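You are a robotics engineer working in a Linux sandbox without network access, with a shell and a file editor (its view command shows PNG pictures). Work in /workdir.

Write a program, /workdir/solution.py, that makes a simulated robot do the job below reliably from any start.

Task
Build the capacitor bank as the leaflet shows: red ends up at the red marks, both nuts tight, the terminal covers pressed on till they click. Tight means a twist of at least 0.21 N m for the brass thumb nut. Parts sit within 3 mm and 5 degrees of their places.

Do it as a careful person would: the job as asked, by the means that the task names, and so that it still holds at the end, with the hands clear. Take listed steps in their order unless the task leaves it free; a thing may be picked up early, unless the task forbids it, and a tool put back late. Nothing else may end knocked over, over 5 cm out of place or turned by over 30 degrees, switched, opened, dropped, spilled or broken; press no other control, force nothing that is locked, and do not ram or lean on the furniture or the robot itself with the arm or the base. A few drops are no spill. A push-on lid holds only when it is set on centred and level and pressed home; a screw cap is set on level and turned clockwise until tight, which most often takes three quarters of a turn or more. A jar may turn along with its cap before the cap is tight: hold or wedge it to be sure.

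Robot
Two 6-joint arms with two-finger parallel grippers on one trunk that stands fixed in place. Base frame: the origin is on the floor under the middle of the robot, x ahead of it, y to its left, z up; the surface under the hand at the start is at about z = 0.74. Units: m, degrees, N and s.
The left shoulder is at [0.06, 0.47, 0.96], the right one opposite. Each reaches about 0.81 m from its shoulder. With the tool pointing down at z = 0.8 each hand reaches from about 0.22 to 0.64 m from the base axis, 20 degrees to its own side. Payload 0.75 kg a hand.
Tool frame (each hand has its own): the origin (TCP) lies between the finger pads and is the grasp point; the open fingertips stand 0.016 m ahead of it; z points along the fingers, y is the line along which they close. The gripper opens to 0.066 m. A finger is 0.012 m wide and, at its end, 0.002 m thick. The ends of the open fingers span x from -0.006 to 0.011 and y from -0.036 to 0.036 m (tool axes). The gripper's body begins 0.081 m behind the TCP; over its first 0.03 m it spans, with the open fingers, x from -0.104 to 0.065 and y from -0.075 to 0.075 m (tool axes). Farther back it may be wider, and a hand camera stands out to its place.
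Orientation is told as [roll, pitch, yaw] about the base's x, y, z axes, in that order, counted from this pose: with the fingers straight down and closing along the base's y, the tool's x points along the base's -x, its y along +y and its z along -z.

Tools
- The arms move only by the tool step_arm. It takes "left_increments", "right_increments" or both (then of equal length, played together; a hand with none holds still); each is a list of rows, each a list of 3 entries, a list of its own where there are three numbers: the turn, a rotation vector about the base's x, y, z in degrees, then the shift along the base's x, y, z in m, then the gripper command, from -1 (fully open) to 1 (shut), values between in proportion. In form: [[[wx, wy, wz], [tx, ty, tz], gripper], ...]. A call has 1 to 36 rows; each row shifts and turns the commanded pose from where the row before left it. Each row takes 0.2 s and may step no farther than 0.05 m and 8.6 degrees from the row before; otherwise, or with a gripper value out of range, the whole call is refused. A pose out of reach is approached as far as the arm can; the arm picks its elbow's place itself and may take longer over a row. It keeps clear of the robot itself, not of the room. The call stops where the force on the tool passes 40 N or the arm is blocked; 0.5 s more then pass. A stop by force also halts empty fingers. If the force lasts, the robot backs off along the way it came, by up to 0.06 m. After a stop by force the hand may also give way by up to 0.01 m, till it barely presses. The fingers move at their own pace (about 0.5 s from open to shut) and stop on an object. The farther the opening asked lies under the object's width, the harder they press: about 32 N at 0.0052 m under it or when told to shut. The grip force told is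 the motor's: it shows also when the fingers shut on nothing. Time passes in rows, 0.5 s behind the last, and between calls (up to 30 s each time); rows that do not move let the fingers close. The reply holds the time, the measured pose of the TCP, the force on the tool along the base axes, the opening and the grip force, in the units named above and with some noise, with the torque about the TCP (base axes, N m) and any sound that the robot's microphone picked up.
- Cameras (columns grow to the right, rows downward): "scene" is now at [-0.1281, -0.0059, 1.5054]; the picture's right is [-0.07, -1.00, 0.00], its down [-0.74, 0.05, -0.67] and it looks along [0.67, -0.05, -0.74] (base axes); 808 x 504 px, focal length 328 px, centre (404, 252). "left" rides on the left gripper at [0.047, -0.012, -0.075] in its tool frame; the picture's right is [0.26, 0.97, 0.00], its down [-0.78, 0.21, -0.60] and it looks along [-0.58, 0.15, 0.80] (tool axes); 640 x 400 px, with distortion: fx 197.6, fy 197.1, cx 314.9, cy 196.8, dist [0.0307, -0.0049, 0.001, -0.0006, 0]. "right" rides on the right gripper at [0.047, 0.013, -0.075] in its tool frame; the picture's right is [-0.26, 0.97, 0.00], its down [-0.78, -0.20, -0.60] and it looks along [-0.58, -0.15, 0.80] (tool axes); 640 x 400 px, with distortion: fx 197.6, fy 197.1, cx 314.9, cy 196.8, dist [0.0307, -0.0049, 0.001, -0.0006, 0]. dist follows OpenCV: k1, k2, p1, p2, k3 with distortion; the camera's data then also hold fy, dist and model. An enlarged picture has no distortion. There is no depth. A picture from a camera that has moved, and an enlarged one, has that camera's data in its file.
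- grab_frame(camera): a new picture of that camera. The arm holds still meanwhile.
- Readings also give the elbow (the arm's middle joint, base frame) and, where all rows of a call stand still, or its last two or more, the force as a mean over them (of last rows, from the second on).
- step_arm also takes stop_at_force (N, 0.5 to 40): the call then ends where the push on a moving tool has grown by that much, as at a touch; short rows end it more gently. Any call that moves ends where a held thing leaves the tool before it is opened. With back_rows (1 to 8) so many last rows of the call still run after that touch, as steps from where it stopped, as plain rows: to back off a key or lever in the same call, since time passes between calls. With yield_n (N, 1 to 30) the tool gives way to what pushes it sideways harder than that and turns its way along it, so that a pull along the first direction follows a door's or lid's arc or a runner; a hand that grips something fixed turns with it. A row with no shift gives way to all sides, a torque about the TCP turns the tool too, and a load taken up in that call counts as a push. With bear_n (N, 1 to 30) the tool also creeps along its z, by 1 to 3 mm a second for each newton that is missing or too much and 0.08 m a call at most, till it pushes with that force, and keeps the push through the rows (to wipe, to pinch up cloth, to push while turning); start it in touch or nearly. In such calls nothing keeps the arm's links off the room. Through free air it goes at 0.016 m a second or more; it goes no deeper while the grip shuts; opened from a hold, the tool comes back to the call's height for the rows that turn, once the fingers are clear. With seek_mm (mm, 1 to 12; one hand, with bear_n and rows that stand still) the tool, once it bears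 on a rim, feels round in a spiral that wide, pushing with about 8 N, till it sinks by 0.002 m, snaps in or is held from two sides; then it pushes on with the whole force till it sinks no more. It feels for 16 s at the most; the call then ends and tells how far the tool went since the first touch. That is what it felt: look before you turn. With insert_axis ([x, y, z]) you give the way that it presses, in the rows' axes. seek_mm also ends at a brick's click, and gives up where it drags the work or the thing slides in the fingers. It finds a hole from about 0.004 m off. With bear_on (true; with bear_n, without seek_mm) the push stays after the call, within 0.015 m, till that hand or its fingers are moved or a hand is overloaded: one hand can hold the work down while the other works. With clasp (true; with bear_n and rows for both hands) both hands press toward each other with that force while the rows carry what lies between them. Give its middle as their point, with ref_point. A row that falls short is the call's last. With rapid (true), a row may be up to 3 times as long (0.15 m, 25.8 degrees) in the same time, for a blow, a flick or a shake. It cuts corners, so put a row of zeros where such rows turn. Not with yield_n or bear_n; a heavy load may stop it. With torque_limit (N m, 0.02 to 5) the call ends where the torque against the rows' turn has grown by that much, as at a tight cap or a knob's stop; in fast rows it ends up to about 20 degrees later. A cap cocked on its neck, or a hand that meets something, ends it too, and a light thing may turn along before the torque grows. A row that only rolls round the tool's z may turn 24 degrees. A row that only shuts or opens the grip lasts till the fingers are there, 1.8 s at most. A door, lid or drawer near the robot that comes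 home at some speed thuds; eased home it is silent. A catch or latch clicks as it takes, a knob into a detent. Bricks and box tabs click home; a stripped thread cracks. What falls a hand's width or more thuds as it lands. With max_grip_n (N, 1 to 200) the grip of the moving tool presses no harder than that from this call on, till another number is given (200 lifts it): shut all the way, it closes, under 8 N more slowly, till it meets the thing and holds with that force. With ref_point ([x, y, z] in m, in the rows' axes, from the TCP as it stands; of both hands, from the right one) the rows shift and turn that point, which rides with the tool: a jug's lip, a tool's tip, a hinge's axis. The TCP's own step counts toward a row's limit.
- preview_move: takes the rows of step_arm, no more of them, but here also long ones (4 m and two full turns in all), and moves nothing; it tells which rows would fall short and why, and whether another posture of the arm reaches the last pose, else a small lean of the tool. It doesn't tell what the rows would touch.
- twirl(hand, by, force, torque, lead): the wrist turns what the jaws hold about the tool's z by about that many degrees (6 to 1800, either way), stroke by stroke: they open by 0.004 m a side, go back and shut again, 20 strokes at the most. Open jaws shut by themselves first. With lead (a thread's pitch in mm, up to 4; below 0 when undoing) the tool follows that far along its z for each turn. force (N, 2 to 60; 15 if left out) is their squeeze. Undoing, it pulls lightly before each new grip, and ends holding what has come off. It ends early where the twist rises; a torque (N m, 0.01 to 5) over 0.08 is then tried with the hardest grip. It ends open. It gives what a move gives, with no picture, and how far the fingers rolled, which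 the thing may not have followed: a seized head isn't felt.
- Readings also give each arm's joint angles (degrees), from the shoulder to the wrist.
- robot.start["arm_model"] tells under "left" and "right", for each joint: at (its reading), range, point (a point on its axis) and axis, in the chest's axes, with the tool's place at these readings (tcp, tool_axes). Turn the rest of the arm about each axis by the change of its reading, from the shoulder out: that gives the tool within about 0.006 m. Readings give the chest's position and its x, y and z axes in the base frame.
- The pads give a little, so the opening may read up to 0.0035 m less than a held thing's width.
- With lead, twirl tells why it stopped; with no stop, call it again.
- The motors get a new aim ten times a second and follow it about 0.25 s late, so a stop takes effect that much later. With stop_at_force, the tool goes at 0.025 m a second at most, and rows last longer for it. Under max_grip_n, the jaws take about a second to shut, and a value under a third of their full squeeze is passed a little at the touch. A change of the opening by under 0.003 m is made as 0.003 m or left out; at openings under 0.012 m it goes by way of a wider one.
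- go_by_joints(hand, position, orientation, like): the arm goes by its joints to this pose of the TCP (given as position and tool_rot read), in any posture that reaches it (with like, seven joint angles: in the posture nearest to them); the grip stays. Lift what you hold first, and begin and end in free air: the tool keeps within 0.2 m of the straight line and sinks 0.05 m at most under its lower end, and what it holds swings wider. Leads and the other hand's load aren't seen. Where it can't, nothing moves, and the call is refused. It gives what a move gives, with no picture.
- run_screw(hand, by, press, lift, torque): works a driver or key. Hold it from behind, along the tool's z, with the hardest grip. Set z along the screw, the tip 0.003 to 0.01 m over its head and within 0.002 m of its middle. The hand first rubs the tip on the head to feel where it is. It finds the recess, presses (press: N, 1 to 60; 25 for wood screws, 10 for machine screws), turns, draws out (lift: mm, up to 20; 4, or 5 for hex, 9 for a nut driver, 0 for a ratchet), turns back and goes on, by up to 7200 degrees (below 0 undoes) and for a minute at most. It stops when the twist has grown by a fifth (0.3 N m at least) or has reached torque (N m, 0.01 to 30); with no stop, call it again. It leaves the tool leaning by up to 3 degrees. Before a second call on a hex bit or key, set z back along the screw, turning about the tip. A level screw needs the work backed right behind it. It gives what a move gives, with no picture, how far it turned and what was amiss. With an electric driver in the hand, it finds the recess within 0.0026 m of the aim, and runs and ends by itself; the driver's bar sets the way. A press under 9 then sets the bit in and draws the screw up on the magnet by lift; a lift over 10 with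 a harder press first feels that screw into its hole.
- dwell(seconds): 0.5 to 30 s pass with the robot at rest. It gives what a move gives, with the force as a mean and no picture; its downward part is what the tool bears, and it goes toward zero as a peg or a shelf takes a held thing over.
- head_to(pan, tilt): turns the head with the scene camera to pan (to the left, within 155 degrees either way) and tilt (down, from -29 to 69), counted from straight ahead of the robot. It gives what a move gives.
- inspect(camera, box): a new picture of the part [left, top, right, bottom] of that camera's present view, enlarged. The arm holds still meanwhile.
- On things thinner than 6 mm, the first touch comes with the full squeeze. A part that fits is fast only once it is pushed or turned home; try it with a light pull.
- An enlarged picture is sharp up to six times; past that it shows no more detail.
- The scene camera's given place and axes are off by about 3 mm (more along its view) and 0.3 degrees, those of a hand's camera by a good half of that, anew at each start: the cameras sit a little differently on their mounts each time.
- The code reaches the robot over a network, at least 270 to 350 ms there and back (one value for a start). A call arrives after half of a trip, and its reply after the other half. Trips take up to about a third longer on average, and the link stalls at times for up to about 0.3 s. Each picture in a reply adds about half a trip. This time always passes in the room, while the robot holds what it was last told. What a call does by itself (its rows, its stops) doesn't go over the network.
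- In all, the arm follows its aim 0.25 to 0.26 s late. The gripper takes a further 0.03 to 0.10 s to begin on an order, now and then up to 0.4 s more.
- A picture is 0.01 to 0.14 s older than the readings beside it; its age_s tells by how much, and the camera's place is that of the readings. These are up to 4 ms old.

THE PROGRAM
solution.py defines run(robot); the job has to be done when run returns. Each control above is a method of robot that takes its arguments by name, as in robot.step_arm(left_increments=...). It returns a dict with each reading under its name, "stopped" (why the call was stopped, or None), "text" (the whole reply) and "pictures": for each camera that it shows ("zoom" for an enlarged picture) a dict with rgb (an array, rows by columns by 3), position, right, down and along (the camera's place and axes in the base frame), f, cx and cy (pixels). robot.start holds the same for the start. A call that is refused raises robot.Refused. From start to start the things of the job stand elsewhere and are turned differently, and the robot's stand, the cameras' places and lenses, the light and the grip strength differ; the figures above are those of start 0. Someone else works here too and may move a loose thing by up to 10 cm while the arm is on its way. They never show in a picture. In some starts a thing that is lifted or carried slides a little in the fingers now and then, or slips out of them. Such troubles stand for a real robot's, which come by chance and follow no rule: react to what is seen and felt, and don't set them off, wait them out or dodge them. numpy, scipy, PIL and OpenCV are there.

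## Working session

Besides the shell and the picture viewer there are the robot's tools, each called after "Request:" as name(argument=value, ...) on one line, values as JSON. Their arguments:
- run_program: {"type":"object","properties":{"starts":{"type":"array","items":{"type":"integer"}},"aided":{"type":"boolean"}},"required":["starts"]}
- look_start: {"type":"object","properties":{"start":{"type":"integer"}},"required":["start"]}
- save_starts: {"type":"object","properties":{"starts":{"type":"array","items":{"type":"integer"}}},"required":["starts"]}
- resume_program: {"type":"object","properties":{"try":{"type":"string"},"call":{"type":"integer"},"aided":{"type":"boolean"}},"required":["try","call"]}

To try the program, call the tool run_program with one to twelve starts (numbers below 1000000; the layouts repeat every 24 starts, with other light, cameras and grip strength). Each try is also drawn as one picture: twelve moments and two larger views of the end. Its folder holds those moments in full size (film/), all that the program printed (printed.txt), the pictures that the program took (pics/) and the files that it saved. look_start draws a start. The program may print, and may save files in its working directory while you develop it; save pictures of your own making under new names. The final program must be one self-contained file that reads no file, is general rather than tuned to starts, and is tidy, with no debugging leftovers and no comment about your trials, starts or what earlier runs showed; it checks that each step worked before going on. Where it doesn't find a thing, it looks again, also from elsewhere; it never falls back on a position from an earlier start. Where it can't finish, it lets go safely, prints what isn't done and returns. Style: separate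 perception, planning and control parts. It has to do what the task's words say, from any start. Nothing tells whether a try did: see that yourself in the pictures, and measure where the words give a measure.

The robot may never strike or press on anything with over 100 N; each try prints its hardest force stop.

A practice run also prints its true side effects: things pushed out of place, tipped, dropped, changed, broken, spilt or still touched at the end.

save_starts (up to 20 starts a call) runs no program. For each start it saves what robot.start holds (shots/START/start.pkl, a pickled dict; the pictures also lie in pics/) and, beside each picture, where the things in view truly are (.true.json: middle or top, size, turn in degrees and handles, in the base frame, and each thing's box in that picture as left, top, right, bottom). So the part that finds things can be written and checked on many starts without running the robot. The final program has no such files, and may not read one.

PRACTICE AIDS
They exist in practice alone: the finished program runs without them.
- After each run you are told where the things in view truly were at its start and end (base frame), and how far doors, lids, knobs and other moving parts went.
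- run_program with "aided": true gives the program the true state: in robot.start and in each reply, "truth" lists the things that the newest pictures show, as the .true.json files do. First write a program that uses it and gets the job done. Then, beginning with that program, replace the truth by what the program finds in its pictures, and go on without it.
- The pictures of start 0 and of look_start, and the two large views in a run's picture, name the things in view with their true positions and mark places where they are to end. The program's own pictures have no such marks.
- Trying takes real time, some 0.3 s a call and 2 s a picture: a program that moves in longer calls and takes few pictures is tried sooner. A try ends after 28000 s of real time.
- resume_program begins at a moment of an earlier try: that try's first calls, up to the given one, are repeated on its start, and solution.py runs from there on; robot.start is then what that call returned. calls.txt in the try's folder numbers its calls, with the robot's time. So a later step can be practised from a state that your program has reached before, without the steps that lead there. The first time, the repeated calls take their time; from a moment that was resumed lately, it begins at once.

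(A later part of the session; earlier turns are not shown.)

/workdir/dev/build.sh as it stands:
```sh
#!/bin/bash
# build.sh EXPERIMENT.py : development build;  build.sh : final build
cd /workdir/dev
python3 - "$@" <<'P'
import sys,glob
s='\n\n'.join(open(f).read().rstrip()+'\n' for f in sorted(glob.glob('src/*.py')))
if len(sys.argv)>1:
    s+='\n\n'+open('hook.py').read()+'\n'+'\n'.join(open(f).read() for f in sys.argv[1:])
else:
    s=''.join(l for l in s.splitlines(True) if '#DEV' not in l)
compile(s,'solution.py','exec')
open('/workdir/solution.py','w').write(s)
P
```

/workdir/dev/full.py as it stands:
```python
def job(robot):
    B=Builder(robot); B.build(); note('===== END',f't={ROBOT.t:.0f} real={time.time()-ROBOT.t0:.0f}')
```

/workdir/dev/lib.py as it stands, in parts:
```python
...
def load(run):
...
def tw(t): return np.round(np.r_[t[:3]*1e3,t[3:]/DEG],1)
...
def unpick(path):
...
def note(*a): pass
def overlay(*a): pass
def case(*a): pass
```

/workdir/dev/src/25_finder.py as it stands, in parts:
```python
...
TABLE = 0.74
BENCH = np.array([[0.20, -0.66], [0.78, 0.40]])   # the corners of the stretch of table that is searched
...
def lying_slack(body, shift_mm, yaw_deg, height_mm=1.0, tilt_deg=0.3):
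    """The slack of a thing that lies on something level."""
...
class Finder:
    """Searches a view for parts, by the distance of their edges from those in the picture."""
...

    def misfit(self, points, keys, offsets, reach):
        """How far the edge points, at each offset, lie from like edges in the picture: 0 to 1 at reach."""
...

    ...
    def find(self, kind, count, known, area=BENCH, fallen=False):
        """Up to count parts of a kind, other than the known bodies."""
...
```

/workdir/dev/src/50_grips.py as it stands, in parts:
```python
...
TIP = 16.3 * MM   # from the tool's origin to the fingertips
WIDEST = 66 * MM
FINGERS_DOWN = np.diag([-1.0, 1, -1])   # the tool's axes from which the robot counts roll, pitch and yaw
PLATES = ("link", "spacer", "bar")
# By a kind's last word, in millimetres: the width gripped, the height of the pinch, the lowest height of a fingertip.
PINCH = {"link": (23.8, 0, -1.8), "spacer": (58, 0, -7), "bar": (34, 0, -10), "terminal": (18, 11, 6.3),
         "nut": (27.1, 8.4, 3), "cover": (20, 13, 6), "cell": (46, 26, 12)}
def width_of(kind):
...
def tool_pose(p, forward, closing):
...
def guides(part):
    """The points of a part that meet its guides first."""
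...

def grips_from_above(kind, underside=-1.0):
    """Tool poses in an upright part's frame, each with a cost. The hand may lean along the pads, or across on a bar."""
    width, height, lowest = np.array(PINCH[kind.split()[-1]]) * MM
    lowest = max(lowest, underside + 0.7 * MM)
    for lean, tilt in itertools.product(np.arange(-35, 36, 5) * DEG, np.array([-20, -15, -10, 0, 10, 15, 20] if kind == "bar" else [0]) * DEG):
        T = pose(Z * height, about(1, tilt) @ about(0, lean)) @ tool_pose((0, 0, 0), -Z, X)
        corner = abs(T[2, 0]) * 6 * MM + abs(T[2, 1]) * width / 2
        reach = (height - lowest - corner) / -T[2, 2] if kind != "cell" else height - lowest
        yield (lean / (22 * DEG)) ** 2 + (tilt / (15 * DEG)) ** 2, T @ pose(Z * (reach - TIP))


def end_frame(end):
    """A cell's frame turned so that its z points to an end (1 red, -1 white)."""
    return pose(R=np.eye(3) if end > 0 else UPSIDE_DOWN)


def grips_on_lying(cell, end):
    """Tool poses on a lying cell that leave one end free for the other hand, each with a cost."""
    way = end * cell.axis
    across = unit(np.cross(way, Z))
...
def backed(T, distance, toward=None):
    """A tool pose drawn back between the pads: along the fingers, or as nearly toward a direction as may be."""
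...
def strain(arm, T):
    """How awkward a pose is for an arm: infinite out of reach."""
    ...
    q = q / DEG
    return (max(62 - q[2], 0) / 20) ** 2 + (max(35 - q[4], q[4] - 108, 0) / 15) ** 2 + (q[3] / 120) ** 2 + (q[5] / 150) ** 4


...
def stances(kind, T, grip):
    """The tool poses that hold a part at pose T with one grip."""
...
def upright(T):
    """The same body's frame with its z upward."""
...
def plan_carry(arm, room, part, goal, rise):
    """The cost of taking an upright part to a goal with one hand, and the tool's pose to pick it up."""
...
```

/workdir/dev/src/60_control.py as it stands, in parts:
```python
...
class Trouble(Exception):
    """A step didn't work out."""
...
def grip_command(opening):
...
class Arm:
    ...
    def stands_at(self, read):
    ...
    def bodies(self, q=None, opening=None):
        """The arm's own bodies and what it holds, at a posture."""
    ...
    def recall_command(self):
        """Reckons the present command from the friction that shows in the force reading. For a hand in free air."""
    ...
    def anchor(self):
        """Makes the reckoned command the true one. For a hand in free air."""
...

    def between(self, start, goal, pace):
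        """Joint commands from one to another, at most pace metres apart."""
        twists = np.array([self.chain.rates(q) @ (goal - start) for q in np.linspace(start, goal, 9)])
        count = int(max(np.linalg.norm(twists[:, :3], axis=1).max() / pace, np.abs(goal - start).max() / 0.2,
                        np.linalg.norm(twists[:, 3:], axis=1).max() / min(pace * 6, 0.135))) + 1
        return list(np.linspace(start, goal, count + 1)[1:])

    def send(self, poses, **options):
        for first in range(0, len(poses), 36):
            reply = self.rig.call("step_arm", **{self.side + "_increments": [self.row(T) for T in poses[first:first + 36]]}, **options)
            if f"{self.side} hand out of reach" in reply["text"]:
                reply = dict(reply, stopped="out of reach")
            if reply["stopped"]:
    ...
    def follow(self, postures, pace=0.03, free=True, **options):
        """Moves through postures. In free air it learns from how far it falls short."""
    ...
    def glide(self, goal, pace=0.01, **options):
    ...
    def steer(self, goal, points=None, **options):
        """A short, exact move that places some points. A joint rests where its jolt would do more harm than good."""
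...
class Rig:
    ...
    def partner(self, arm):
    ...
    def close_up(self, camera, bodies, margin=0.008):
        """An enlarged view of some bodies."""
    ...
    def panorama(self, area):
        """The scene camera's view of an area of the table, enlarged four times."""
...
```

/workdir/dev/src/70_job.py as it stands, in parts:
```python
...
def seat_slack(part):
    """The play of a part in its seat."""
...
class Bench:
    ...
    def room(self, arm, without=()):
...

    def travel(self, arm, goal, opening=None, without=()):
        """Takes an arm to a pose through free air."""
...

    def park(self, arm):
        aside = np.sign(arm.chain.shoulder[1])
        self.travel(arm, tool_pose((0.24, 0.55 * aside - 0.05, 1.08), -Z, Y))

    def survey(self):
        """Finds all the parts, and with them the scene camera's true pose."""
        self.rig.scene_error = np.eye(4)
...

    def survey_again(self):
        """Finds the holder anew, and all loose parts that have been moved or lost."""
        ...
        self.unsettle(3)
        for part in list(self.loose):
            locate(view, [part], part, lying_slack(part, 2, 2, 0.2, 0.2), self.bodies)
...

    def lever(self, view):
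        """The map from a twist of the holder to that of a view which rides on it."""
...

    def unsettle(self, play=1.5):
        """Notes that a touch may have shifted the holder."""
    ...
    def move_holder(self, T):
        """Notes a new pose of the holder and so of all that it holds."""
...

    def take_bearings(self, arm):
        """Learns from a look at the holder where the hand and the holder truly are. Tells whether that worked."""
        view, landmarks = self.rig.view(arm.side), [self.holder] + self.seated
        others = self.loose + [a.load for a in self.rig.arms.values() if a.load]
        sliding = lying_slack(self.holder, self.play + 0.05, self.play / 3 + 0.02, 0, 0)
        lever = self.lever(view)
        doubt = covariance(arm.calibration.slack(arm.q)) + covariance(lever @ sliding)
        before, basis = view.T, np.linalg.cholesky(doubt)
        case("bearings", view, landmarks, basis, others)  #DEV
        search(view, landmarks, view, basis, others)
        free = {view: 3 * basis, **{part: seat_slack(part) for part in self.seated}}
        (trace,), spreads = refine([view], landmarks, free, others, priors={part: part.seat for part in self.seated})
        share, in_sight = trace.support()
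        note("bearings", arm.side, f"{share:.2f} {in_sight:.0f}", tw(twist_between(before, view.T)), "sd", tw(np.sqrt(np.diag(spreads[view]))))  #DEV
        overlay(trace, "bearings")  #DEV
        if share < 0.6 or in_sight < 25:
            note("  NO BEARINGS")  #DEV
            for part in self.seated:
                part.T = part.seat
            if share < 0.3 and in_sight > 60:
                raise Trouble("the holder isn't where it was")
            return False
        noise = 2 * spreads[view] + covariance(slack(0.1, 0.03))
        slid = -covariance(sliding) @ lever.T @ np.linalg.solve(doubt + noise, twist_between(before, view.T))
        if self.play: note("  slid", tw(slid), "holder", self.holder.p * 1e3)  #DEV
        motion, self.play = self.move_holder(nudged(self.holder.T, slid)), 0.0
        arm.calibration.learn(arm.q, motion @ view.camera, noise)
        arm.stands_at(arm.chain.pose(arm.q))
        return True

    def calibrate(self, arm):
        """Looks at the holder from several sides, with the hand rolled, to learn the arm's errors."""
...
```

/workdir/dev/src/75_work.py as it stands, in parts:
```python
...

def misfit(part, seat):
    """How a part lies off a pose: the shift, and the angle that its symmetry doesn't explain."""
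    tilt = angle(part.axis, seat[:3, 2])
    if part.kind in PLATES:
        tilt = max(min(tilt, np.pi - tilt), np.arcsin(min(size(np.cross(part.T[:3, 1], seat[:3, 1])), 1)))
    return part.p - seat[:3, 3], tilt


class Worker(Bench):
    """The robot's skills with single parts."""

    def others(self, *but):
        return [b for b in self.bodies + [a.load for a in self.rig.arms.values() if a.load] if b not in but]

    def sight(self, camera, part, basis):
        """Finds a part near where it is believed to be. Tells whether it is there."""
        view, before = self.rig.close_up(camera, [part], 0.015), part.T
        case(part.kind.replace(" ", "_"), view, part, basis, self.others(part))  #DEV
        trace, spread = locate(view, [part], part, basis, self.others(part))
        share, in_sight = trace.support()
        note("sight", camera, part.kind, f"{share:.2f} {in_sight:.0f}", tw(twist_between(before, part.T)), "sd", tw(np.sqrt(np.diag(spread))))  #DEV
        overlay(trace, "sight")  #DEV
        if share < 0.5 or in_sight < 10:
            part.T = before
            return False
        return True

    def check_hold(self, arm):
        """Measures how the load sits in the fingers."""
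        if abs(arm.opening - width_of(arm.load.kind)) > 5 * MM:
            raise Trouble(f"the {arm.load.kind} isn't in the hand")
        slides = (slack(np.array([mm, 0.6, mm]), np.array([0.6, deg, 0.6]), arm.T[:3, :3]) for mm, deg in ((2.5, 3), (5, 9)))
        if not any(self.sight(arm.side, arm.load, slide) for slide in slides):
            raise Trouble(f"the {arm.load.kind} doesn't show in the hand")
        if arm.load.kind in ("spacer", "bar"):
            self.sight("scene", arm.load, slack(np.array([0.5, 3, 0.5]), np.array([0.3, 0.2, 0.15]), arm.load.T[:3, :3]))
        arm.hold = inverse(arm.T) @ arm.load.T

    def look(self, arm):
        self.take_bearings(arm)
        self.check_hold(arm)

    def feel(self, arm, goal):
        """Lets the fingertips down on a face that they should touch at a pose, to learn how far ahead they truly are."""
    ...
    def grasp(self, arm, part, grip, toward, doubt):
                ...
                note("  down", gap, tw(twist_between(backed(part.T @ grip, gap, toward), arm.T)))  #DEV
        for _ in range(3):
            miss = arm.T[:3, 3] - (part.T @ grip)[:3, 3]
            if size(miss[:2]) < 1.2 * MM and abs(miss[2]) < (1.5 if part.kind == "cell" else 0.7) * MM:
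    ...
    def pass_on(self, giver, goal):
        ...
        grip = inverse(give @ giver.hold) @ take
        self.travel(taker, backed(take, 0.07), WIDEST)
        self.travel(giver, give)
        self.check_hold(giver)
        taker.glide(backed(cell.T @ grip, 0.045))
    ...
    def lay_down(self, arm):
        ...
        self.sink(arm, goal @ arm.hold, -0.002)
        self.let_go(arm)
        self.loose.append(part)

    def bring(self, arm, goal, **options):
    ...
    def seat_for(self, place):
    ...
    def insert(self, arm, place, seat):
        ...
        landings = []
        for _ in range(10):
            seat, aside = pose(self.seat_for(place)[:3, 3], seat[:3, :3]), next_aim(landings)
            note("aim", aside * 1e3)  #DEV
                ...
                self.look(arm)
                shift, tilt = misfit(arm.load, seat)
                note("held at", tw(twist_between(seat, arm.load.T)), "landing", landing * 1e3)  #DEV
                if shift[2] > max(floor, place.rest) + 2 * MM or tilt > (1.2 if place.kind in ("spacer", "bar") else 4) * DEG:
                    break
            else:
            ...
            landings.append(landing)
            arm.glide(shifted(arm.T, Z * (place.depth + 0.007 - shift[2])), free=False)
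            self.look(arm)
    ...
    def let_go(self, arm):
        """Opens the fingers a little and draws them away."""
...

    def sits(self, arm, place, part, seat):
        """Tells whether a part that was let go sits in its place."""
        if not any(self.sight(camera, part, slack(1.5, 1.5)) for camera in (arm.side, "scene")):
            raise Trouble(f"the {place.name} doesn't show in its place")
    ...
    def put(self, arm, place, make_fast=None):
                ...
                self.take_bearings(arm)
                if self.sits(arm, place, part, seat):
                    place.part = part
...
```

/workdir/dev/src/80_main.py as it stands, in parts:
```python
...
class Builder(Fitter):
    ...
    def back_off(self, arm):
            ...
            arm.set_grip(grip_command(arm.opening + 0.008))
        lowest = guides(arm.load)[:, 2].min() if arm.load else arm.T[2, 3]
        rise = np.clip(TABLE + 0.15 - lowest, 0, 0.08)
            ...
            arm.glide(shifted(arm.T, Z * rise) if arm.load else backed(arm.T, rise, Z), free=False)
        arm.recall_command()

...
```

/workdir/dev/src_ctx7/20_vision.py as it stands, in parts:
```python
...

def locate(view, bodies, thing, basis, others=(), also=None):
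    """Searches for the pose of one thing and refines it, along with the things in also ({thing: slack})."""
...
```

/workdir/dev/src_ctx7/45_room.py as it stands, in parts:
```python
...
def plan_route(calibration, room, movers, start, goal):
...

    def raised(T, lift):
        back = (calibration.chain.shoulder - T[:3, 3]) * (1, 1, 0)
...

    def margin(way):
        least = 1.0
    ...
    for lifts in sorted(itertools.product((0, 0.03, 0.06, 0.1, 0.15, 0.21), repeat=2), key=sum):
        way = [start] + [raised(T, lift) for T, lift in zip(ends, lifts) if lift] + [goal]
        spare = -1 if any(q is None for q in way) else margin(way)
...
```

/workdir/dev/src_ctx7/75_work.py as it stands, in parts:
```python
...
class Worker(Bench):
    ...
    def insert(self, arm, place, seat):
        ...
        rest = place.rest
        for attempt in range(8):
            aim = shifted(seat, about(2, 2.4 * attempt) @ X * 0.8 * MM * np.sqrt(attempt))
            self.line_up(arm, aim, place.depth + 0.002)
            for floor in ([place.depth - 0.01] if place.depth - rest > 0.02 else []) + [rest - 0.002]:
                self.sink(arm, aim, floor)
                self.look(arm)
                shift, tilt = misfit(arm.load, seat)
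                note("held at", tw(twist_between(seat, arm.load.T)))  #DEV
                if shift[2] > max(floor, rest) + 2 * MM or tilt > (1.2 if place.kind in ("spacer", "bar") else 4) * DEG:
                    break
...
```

View /tmp/a.jpg

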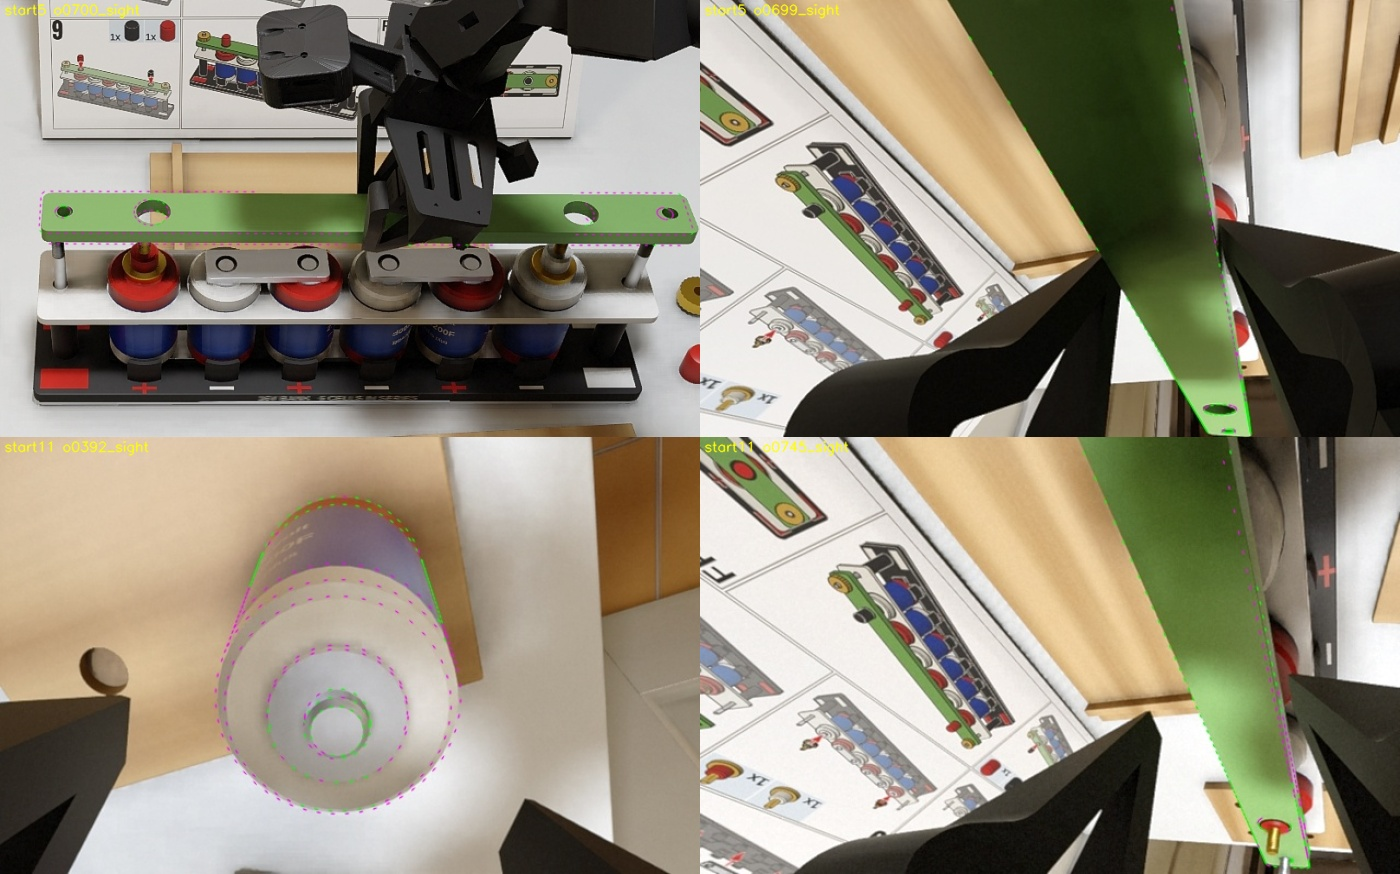

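```bash
cd /workdir/dev; cat > ed.py <<'P'
import glob
def _f(f): return glob.glob(f'/workdir/dev/src/{f}*.py')[0]
def sub(f,a,b,new):
    f=_f(f); s=open(f).read(); assert s.count(a)==1,(f,a,s.count(a)); i=s.index(a); j=s.index(b,i+1) if b else len(s)
    open(f,'w').write(s[:i]+new+s[j:])
def rep(f,a,b):
    f=_f(f); s=open(f).read(); assert s.count(a)==1,(f,a,s.count(a)); open(f,'w').write(s.replace(a,b))
P
python3 - <<'P'
from ed import *
# ---- vision: keep the better of the searched and the expected pose
sub('20','def locate','','''def locate(view, bodies, thing, basis, others=(), free=None, priors=None):
    """Finds the pose of one thing within its slack, refined along with all free things. Gives the trace and its covariance.

    The fit starts both from a search and from the expected pose; the one that the picture bears out better is kept.
    """
    free = free or {thing: basis}
    expected = {each: each.T for each in free}
    search(view, bodies, thing, basis, others)
    fits = []
    for start in [thing.T] + [expected[thing]] * (size(twist_between(thing.T, expected[thing])) > 0):
        for each in free:
            each.T = start if each is thing else expected[each]
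        (trace,), spreads = refine([view], bodies, free, others, priors={**expected, **(priors or {})})
        fits.append((trace.support()[0], trace, spreads[thing], {each: each.T for each in free}))
        if fits[-1][0] > 0.85:
            break
    _, trace, spread, poses = max(fits, key=lambda fit: fit[0])
    for each, T in poses.items():
        each.T = T
    return trace, spread


def credible(trace):
    """Whether a picture bears out enough of a fit. The more edge is in sight, the smaller a share will do."""
    share, in_sight = trace.support()
    return in_sight > 10 and share > np.interp(in_sight, (100, 300), (0.56, 0.43))
''')
# ---- route
sub('45','    def raised','    def margin','''    if tight[1] < 0:
        return None

    def raised(T, bend, lift):
        back = (calibration.chain.shoulder - T[:3, 3]) * (1, 1, 0)
        for pull in (0, 0.1, 0.2, 0.35, 0.6, 1.0):
            q = calibration.joints(shifted(T, lift * Z + unit(back) * min(lift * pull, max(size(back) - 0.25, 0))))
            if calibration.chain.ease(q) > -6 * DEG and q[4] < calibration.chain.HIGH[4] and q[2] > min(bend, 55 * DEG):
                return q

''')
rep('45','[raised(T, lift) for T, lift in zip(ends, lifts) if lift]','[raised(T, q[2], lift) for T, q, lift in zip(ends, (start, goal), lifts) if lift]')
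rep('50','    return (max(62 - q[2], 0) / 20) ** 2 + (max(35','    stretch = (max(64 - q[2], 0) / 20) ** 2 + (max(52 - q[2], 0) / 5) ** 2\n    return stretch + (max(35')
rep('50','np.array([-20, -15, -10, 0, 10, 15, 20] if kind == "bar" else [0]) * DEG):','tilts * DEG):')
rep('50','    for lean, tilt in itertools.product(np.arange(-35, 36, 5) * DEG, ','    tilts = np.array([-25, -20, -15, -10, 0, 10, 15, 20, 25] if kind == "bar" else [0])\n    for lean, tilt in itertools.product(np.arange(-35, 36, 5) * DEG, ')
# ---- arm: slow when stretched
sub('60','    def between','    def send','''    def between(self, start, goal, pace):
        """Joint commands from one to another, at most pace metres apart, and closer where the arm is stretched."""
        shares, loads = np.linspace(0, 1, 13), []
        for q in start + shares[:, None] * (goal - start):
            twist, slow = self.chain.rates(q) @ (goal - start), np.interp(q[2] / DEG, (45, 65), (1, 6))
            loads.append(max(size(twist[:3]) / min(pace, 0.009 * slow), size(twist[3:]) / min(pace * 6, 0.13),
                             np.abs(goal - start).max() / 0.2, abs(goal - start)[2] / (1.5 * DEG * slow), 1e-6))
        spent = np.r_[0, np.cumsum(np.maximum(loads[1:], loads[:-1]))] / 12
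        return [start + share * (goal - start)
                for share in np.interp(np.linspace(0, spent[-1], int(spent[-1]) + 2)[1:], spent, shares)]

''')
# ---- bench
sub('70','    def travel','    def park','''    def travel(self, arm, goal, opening=None):
        """Takes an arm to a pose through free air. A stretched arm's friction can stop it; then it sets out again."""
        widest = max(arm.opening, opening or 0)
        for pace in (0.03 if arm.load else 0.04, 0.012, 0.012, 0.012):
            route = plan_route(arm.calibration, self.room(arm), lambda q: arm.bodies(q, widest)[:-1], arm.q,
                               arm.calibration.joints(goal))
            if route is None:
                raise Trouble(f"there is no free way for the {arm.side} arm")
            if opening is not None:
                arm.grip = grip_command(opening)
            stopped = arm.follow(route, pace)["stopped"]
            note("travel", arm.side, len(route), tw(twist_between(goal, arm.T)), "q", arm.q / DEG)  #DEV
            if not stopped or "force" not in stopped or arm.q[2] > 55 * DEG:
                break
        if stopped:
            raise Trouble(f"the {arm.side} arm was stopped on its way")
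        if arm.adrift:
            arm.anchor()

''')
sub('70','    def survey_again','        for part in list(self.loose):','''    def others(self, *but):
        return [b for b in self.bodies + [a.load for a in self.rig.arms.values() if a.load] if b not in but]

    def track_holder(self, view, reaches):
        """Finds the holder anew in a view of the scene camera, within so many millimetres. Tells whether that worked."""
        for reach in reaches:
            probe = Body(self.holder.shape, self.holder.T)
            trace, _ = locate(view, [probe], probe, lying_slack(probe, reach, reach / 4, 0, 0), self.others(self.holder))
            note("  tracked", reach, np.round(trace.support(), 2), tw(twist_between(self.holder.T, probe.T)), probe.p * 1e3)  #DEV
            overlay(trace, "track")  #DEV
            if trace.support()[0] > 0.6:
                self.move_holder(probe.T)
                self.play = 0.25
                return True
        return False

    def watch_holder(self):
        """Looks where the holder is, if a touch may have shifted it."""
        if self.play > 0.5:
            self.track_holder(self.rig.close_up("scene", [self.holder], 0.015), (self.play + 1, 12))

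    def survey_again(self):
        """Finds the holder anew, and all loose parts that have been moved or lost."""
        view = self.rig.panorama(BENCH)
        finder = Finder(view)
        if not self.track_holder(view, (4, 15)):
            for holder in finder.find("holder", 1, []):
                self.move_holder(shifted(holder.T, Z * (self.holder.p[2] - holder.p[2])))
            self.unsettle(4)
''')
sub('70','    def lever','    def unsettle','')
sub('70','    def take_bearings','    def calibrate','''    def take_bearings(self, arm):
        """Learns from a look at the holder where the hand and the holder truly are. Tells whether that worked."""
        self.watch_holder()
        view, landmarks = self.rig.view(arm.side), [self.holder] + self.seated
        sliding = lying_slack(self.holder, self.play + 0.05, self.play / 3 + 0.02, 0, 0)
        lever = np.eye(6)
        lever[:3, 3:] = np.cross(np.eye(3), view.T[:3, 3] - self.holder.p).T
        doubt = covariance(arm.calibration.slack(arm.q)) + covariance(lever @ sliding)
        before, basis, poses = view.T, np.linalg.cholesky(doubt), [part.T for part in self.seated]
        case("bearings", view, landmarks, basis, self.others(*landmarks))  #DEV
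        free = {view: 3 * basis, **{part: seat_slack(part) for part in self.seated}}
        trace, spread = locate(view, landmarks, view, basis, self.others(*landmarks), free, {part: part.seat for part in self.seated})
        share, in_sight = trace.support()
        note("bearings", arm.side, f"{share:.2f} {in_sight:.0f}", tw(twist_between(before, view.T)), "sd", tw(np.sqrt(np.diag(spread))))  #DEV
        overlay(trace, "bearings")  #DEV
        if not credible(trace) or in_sight < 25:
            note("  NO BEARINGS")  #DEV
            for part, T in zip(self.seated, poses):
                part.T = T
            if in_sight > 60:
                self.unsettle(4)
                self.watch_holder()
            return False
        noise = 2 * spread + covariance(slack(0.1, 0.03))
        slid = -covariance(sliding) @ lever.T @ np.linalg.solve(doubt + noise, twist_between(before, view.T))
        motion, self.play = self.move_holder(nudged(self.holder.T, slid)), 0.0
        arm.calibration.learn(arm.q, motion @ view.camera, noise)
        arm.stands_at(arm.chain.pose(arm.q))
        return True

''')
# ---- worker
sub('75','def misfit','class Worker','''def misfit(part, seat):
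    """How a part lies off a pose: the shift, the slope of its length (of a plate), and its tilt."""
    tilt = angle(part.axis, seat[:3, 2])
    if part.kind in PLATES:
        return part.p - seat[:3, 3], np.arcsin(min(size(np.cross(part.T[:3, 1], seat[:3, 1])), 1)), min(tilt, np.pi - tilt)
    return part.p - seat[:3, 3], 0, tilt


def is_down(part, seat, height, leeway=0.0):
    """Whether a part has come down to a height over its seat, all along and level."""
    shift, slope, tilt = misfit(part, seat)
    ends = 0.03 * np.sin(slope) if part.kind == "link" else 0
    return shift[2] + ends < height + 2 * MM + leeway and tilt < 4.5 * DEG and slope < (3 if part.kind == "link" else 1.1) * DEG


''')
sub('75','    def others','    def sight','')
sub('75','        share, in_sight = trace.support()\n','    def feel(','''        note("sight", camera, part.kind, "%.2f %.0f" % trace.support(), tw(twist_between(before, part.T)), "sd", tw(np.sqrt(np.diag(spread))))  #DEV
        overlay(trace, "sight")  #DEV
        if not credible(trace):
            part.T = before
            return False
        return True

    def sight_whole(self, plate):
        """Finds a long plate with the scene camera, which alone sees both its ends."""
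        return any(self.sight("scene", plate, scale * slack(np.array([1.2, 3, 1.2]), np.array([0.4, 0.4, 0.3]), plate.T[:3, :3]))
                   for scale in (1, 3))

    def check_hold(self, arm):
        """Measures how the load sits in the fingers."""
        if abs(arm.opening - width_of(arm.load.kind)) > 5 * MM:
            raise Trouble(f"the {arm.load.kind} isn't in the hand")
        slides = (slack(np.array([mm, 0.6, mm]), np.array([0.6, deg, 0.6]), arm.T[:3, :3]) for mm, deg in ((2.5, 3), (5, 9)))
        seen = any(self.sight(arm.side, arm.load, slide) for slide in slides)
        if not (arm.load.kind in LONG and self.sight_whole(arm.load)) and not seen:
            raise Trouble(f"the {arm.load.kind} doesn't show in the hand")
        arm.hold = inverse(arm.T) @ arm.load.T

    def look(self, arm):
        """Measures the load against the holder. A long plate hides the holder from the hand's camera."""
        if arm.load.kind in LONG:
            self.watch_holder()
        else:
            self.take_bearings(arm)
        self.check_hold(arm)

''')
rep('50','PLATES = ("link", "spacer", "bar")\n','LONG = ("spacer", "bar")\nPLATES = ("link",) + LONG\n')
sub('75','        for _ in range(3):\n            miss = arm.T','        hold = inverse','''        for attempt in range(8):
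            miss, leeway = arm.T[:3, 3] - (part.T @ grip)[:3, 3], 1 + 0.35 * max(attempt - 1, 0)
            if size(miss[:2]) < 1.2 * MM * leeway and abs(miss[2]) < (1.5 if part.kind == "cell" else 0.7) * MM * leeway:
                break
            arm.steer(part.T @ grip)
            note("  again", tw(twist_between(part.T @ grip, arm.T)))  #DEV
        else:
            raise Trouble(f"the fingers don't come to the {part.kind}")
''')
rep('75','''        self.travel(taker, backed(take, 0.07), WIDEST)
        self.travel(giver, give)
''','''        self.park(taker)
        self.travel(giver, give)
        self.travel(taker, backed(take, 0.07), WIDEST)
''')
sub('70','    def park','    def survey(','''    def park(self, arm):
        goal = tool_pose((0.24, 0.55 * np.sign(arm.chain.shoulder[1]) - 0.05, 1.08), -Z, Y)
        if size(twist_between(goal, arm.T)[:3]) > 0.03:
            self.travel(arm, goal)

''')
rep('75','''        for _ in range(10):
            seat, aside''','''        for attempt in range(10):
            seat, aside''')
sub('75','                shift, tilt = misfit(arm.load, seat)\n','                    break\n','''                note("held at", tw(twist_between(seat, arm.load.T)), "landing", landing * 1e3)  #DEV
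                if not is_down(arm.load, seat, max(floor, place.rest), 0.12 * MM * attempt):
''')
rep('75','place.depth + 0.007 - shift[2])), free=False)','place.depth + 0.007 + seat[2, 3] - arm.load.p[2])), free=False)')
sub('75','        if not any(self.sight(camera, part, slack(1.5, 1.5))','    def put','''        if not (part.kind in LONG and self.sight_whole(part)) \\
                and not any(self.sight(camera, part, slack(1.5, 1.5)) for camera in (arm.side, "scene")):
            raise Trouble(f"the {place.name} doesn't show in its place")
        seat = pose(self.seat_for(place)[:3, 3], seat[:3, :3])
        note("seated at", misfit(part, seat)[0] * 1e3, round(misfit(part, seat)[2] / DEG, 1))  #DEV
        return size(misfit(part, seat)[0][:2]) < 2.6 * MM + leeway and is_down(part, seat, place.rest, 0.5 * MM + leeway)

''')
rep('75','def sits(self, arm, place, part, seat):','def sits(self, arm, place, part, seat, leeway):')
rep('75','''        for _ in range(3):
            seat = self.hover''','''        for attempt in range(3):
            seat = self.hover''')
rep('75','self.sits(arm, place, part, seat):','self.sits(arm, place, part, seat, 0.4 * MM * attempt):')
rep('75','''            self.let_go(arm)
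            part.seat''','''            self.let_go(arm)
            self.unsettle(0.7)
            part.seat''')
# ---- back off
sub('80','        lowest = guides','        arm.recall_command()','''        on_guides = arm.load and self.holder.shape.distance(carry(inverse(self.holder.T), arm.load.p) * (1, 1, 0)) < 0.01
        rise = min(self.holder.p[2] + POST_TOP * MM + 0.012 - guides(arm.load)[:, 2].min(), 0.08) if on_guides else 0.03
        goal = shifted(arm.T, Z * rise) if arm.load else backed(arm.T, rise, Z)
        if rise > 0 and Room(self.rig.partner(arm).bodies(), []).clearance(hand_bodies(goal, arm.opening), 0) > 0.01:
            arm.glide(goal, free=False)
''')
P
./build.sh full.py; cat > t1.py <<'P'
from lib import *
import time
for run,pat in (('034_start2','spacer'),('034_start7','spacer'),('034_start4','spacer')):
    import re
    txt=open(f'/workdir/runs/{run}/notes.txt').read()
    for name,kind,k in (('spacer','spacer',9),('clamp bar','bar',14)):
        n=re.search(r'\[(\d+)\] ===== '+name,txt)[1]
        _,B=unpick(f'{run}/state_{n}.pkl'); arm=B.rig.right; place=B.places[k]
        part=[p for p in B.loose if p.kind==kind][0]; t=time.time()
        cost,tool=plan_carry(arm,B.room(arm,[part]),part,B.holder.T@place.T,place.depth+0.02)
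        print(run,kind,round(cost,1),(arm.calibration.joints(tool)/DEG).round(),(arm.calibration.joints(shifted(tool,Z*0.045))/DEG).round()[2],tool[:3,2].round(2),round(time.time()-t,1))
P
python3 t1.py
```

```text
034_start2 spacer 7.6 [ 31.  62.  44.  17.  64. -65.] 43.0 [-0.01  0.26 -0.97] 0.3
034_start2 bar 5.1 [ 31.  62.  48.   3.  38. -62.] 47.0 [ 0.41  0.26 -0.87] 0.5
034_start7 spacer 17.1 [ 33.  66.  35.   4.  73. -66.] 33.0 [ 0.    0.18 -0.98] 0.1
034_start7 bar 4.7 [ 30.  60.  52.   4.  37. -76.] 52.0 [ 0.4   0.33 -0.85] 0.5
034_start4 spacer 5.6 [ 37.  58.  53.  12.  64. -56.] 51.0 [ 0.01  0.18 -0.98] 0.2
034_start4 bar 2.2 [ 33.  59.  53.  14.  45. -64.] 52.0 [ 0.26  0.33 -0.91] 0.3
```

```bash
cd /workdir/dev; cat > t2.py <<'P'
from lib import *
import re
run='034_start7'
txt=open(f'/workdir/runs/{run}/notes.txt').read()
n=re.search(r'\[(\d+)\] ===== spacer',txt)[1]
_,B=unpick(f'{run}/state_{n}.pkl'); arm=B.rig.right; place=B.places[9]
part=[p for p in B.loose if p.kind=='spacer'][0]; room=B.room(arm,[part]); goal=B.holder.T@place.T
for cost,grip in grips_from_above('spacer',TABLE-part.p[2]):
    out=[]
    for T0,op in ((upright(part.T),0.072),(goal,0.064)):
        for _,T in stances('spacer',T0,grip):
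            if T[1,2]>0:
                hand,*fingers,fore,_=arm_bodies(arm.calibration,arm.calibration.joints(backed(T,0.004,Z)),op)
                out.append(f"q2 {arm.calibration.joints(T)[2]/DEG:.0f} st {strain(arm,T):.1f} hand {room.clearance([hand,fore],TABLE+0.015)*1e3:.0f} fing {room.clearance(fingers,0)*1e3:.1f}")
    print(round(np.arcsin(grip[1,2])/DEG),out)
P
python3 t2.py
```

```text
-35 ['q2 59 st 0.3 hand -1 fing 8.5', 'q2 90 st 0.3 hand 10 fing 9.1']
-30 ['q2 56 st 0.3 hand -1 fing 8.4', 'q2 88 st 0.2 hand 16 fing 9.8']
-25 ['q2 53 st 0.4 hand -1 fing 8.2', 'q2 85 st 0.1 hand 23 fing 9.8']
-20 ['q2 48 st 1.3 hand -1 fing 8.2', 'q2 82 st 0.1 hand 30 fing 9.9']
-15 ['q2 43 st 4.7 hand 1 fing 8.3', 'q2 78 st 0.0 hand 36 fing 10.1']
-10 ['q2 35 st 13.1 hand 4 fing 8.6', 'q2 75 st 0.0 hand 42 fing 10.2']
-5 ['q2 24 st inf hand 9 fing 9.0', 'q2 70 st 0.0 hand 48 fing 9.9']
0 ['q2 11 st inf hand 11 fing 4.7', 'q2 11 st inf hand 11 fing 4.4']
5 ['q2 24 st inf hand 7 fing 8.0', 'q2 70 st 0.4 hand 50 fing 9.9']
10 ['q2 35 st 13.4 hand 3 fing 7.9', 'q2 75 st 0.4 hand 50 fing 9.8']
15 ['q2 43 st 4.9 hand 0 fing 8.0', 'q2 78 st 0.3 hand 40 fing 9.9']
20 ['q2 48 st 1.5 hand -1 fing 8.3', 'q2 82 st 0.3 hand 29 fing 10.0']
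25 ['q2 53 st 0.6 hand -1 fing 8.5', 'q2 85 st 0.2 hand 19 fing 10.2']
30 ['q2 56 st 0.4 hand -1 fing 8.6', 'q2 88 st 0.2 hand 10 fing 10.2']
35 ['q2 59 st 0.3 hand -1 fing 8.8', 'q2 90 st 0.2 hand 1 fing 10.2']
```

```bash
cd /workdir/dev; grep -n -A14 "^def grips_from_above" src/50_grips.py >/dev/null; python3 - <<'P'
from ed import *
sub('50','def grips_from_above','def end_frame','''def grips_from_above(kind, underside=-1.0):
    """Tool poses in an upright part's frame, each with a cost. The fingertips stay above a height in that frame.

    The hand may lean along the pads, lean across them on the bar, and take a long plate a little off its middle.
    """
    width, height, lowest = np.array(PINCH[kind.split()[-1]]) * MM
    lowest = max(lowest, underside + 0.7 * MM)
    leans = np.arange(-35, 36, 5) * DEG
    tilts = np.array([-25, -20, -15, -10, 0, 10, 15, 20, 25] if kind == "bar" else [0]) * DEG
    offsets = np.array([-40, -26, -13, 0, 13, 26, 40] if kind in LONG else [0]) * MM
    for lean, tilt, offset in itertools.product(leans, tilts, offsets):
        T = pose((0, offset, height), about(1, tilt) @ about(0, lean)) @ tool_pose((0, 0, 0), -Z, X)
        corner = abs(T[2, 0]) * 6 * MM + abs(T[2, 1]) * width / 2
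        reach = (height - lowest - corner) / -T[2, 2] if kind != "cell" else height - lowest
        cost = (lean / (22 * DEG)) ** 2 + (tilt / (15 * DEG)) ** 2 + (offset / (20 * MM)) ** 2
        yield cost, T @ pose(Z * (reach - TIP))


''')
P
sed -i 's/tool\[:3,2\].round(2)/tool[:3,2].round(2),((tool[:3,3]-part.p)*1e3).round()/' t1.py; python3 t1.py; ./build.sh full.py
```

```text
034_start2 spacer 5.9 [ 28.  59.  52.  17.  61. -69.] 50.0 [-0.01  0.26 -0.97] [  1. -29.  10.] 1.3
034_start2 bar 5.1 [ 31.  62.  48.   3.  38. -62.] 47.0 [ 0.41  0.26 -0.87] [-6. -4. 13.] 2.2
034_start7 spacer 5.2 [ 29.  59.  50.  10.  64. -74.] 49.0 [ 0.    0.26 -0.97] [ -0. -29.  10.] 0.9
034_start7 bar 4.7 [ 30.  60.  52.   4.  37. -76.] 52.0 [ 0.4   0.33 -0.85] [-6. -5. 13.] 2.0
034_start4 spacer 5.0 [ 37.  58.  51.   8.  68. -54.] 49.0 [ 0.    0.09 -1.  ] [ -0. -14.  10.] 1.1
034_start4 bar 2.2 [ 33.  59.  53.  14.  45. -64.] 52.0 [ 0.26  0.33 -0.91] [-3. -4. 11.] 0.8
```

```bash
cd /workdir/dev; ./build.sh full.py; wc -l src/* ../solution.py; python3 -c "import ast;ast.parse(open('/workdir/solution.py').read())"; cat build.sh; cat full.py; df -h /workdir | tail -1; free -m
```

```text
    95 src/00_head.py
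   180 src/10_shapes.py
    80 src/15_parts.py
   326 src/20_vision.py
   156 src/25_finder.py
   111 src/40_arm.py
    72 src/45_room.py
   265 src/50_grips.py
   258 src/60_control.py
   176 src/70_job.py
   303 src/75_work.py
   168 src/77_fasten.py
   101 src/80_main.py
  2384 ../solution.py
  4675 total
#!/bin/bash
# build.sh EXPERIMENT.py : development build;  build.sh : final build
cd /workdir/dev
python3 - "$@" <<'P'
import sys,glob
s='\n\n'.join(open(f).read().rstrip()+'\n' for f in sorted(glob.glob('src/*.py')))
if len(sys.argv)>1:
    s+='\n\n'+open('hook.py').read()+'\n'+'\n'.join(open(f).read() for f in sys.argv[1:])
else:
    s=''.join(l for l in s.splitlines(True) if '#DEV' not in l)
compile(s,'solution.py','exec')
open('/workdir/solution.py','w').write(s)
P
def job(robot):
    B=Builder(robot); B.build(); note('===== END',f't={ROBOT.t:.0f} real={time.time()-ROBOT.t0:.0f}')
/dev/vda        252G  5.6G   76G   7% /
               total        used        free      shared  buff/cache   available
Mem:            3984         391        3438          13         400        3592
Swap:              0           0           0
```

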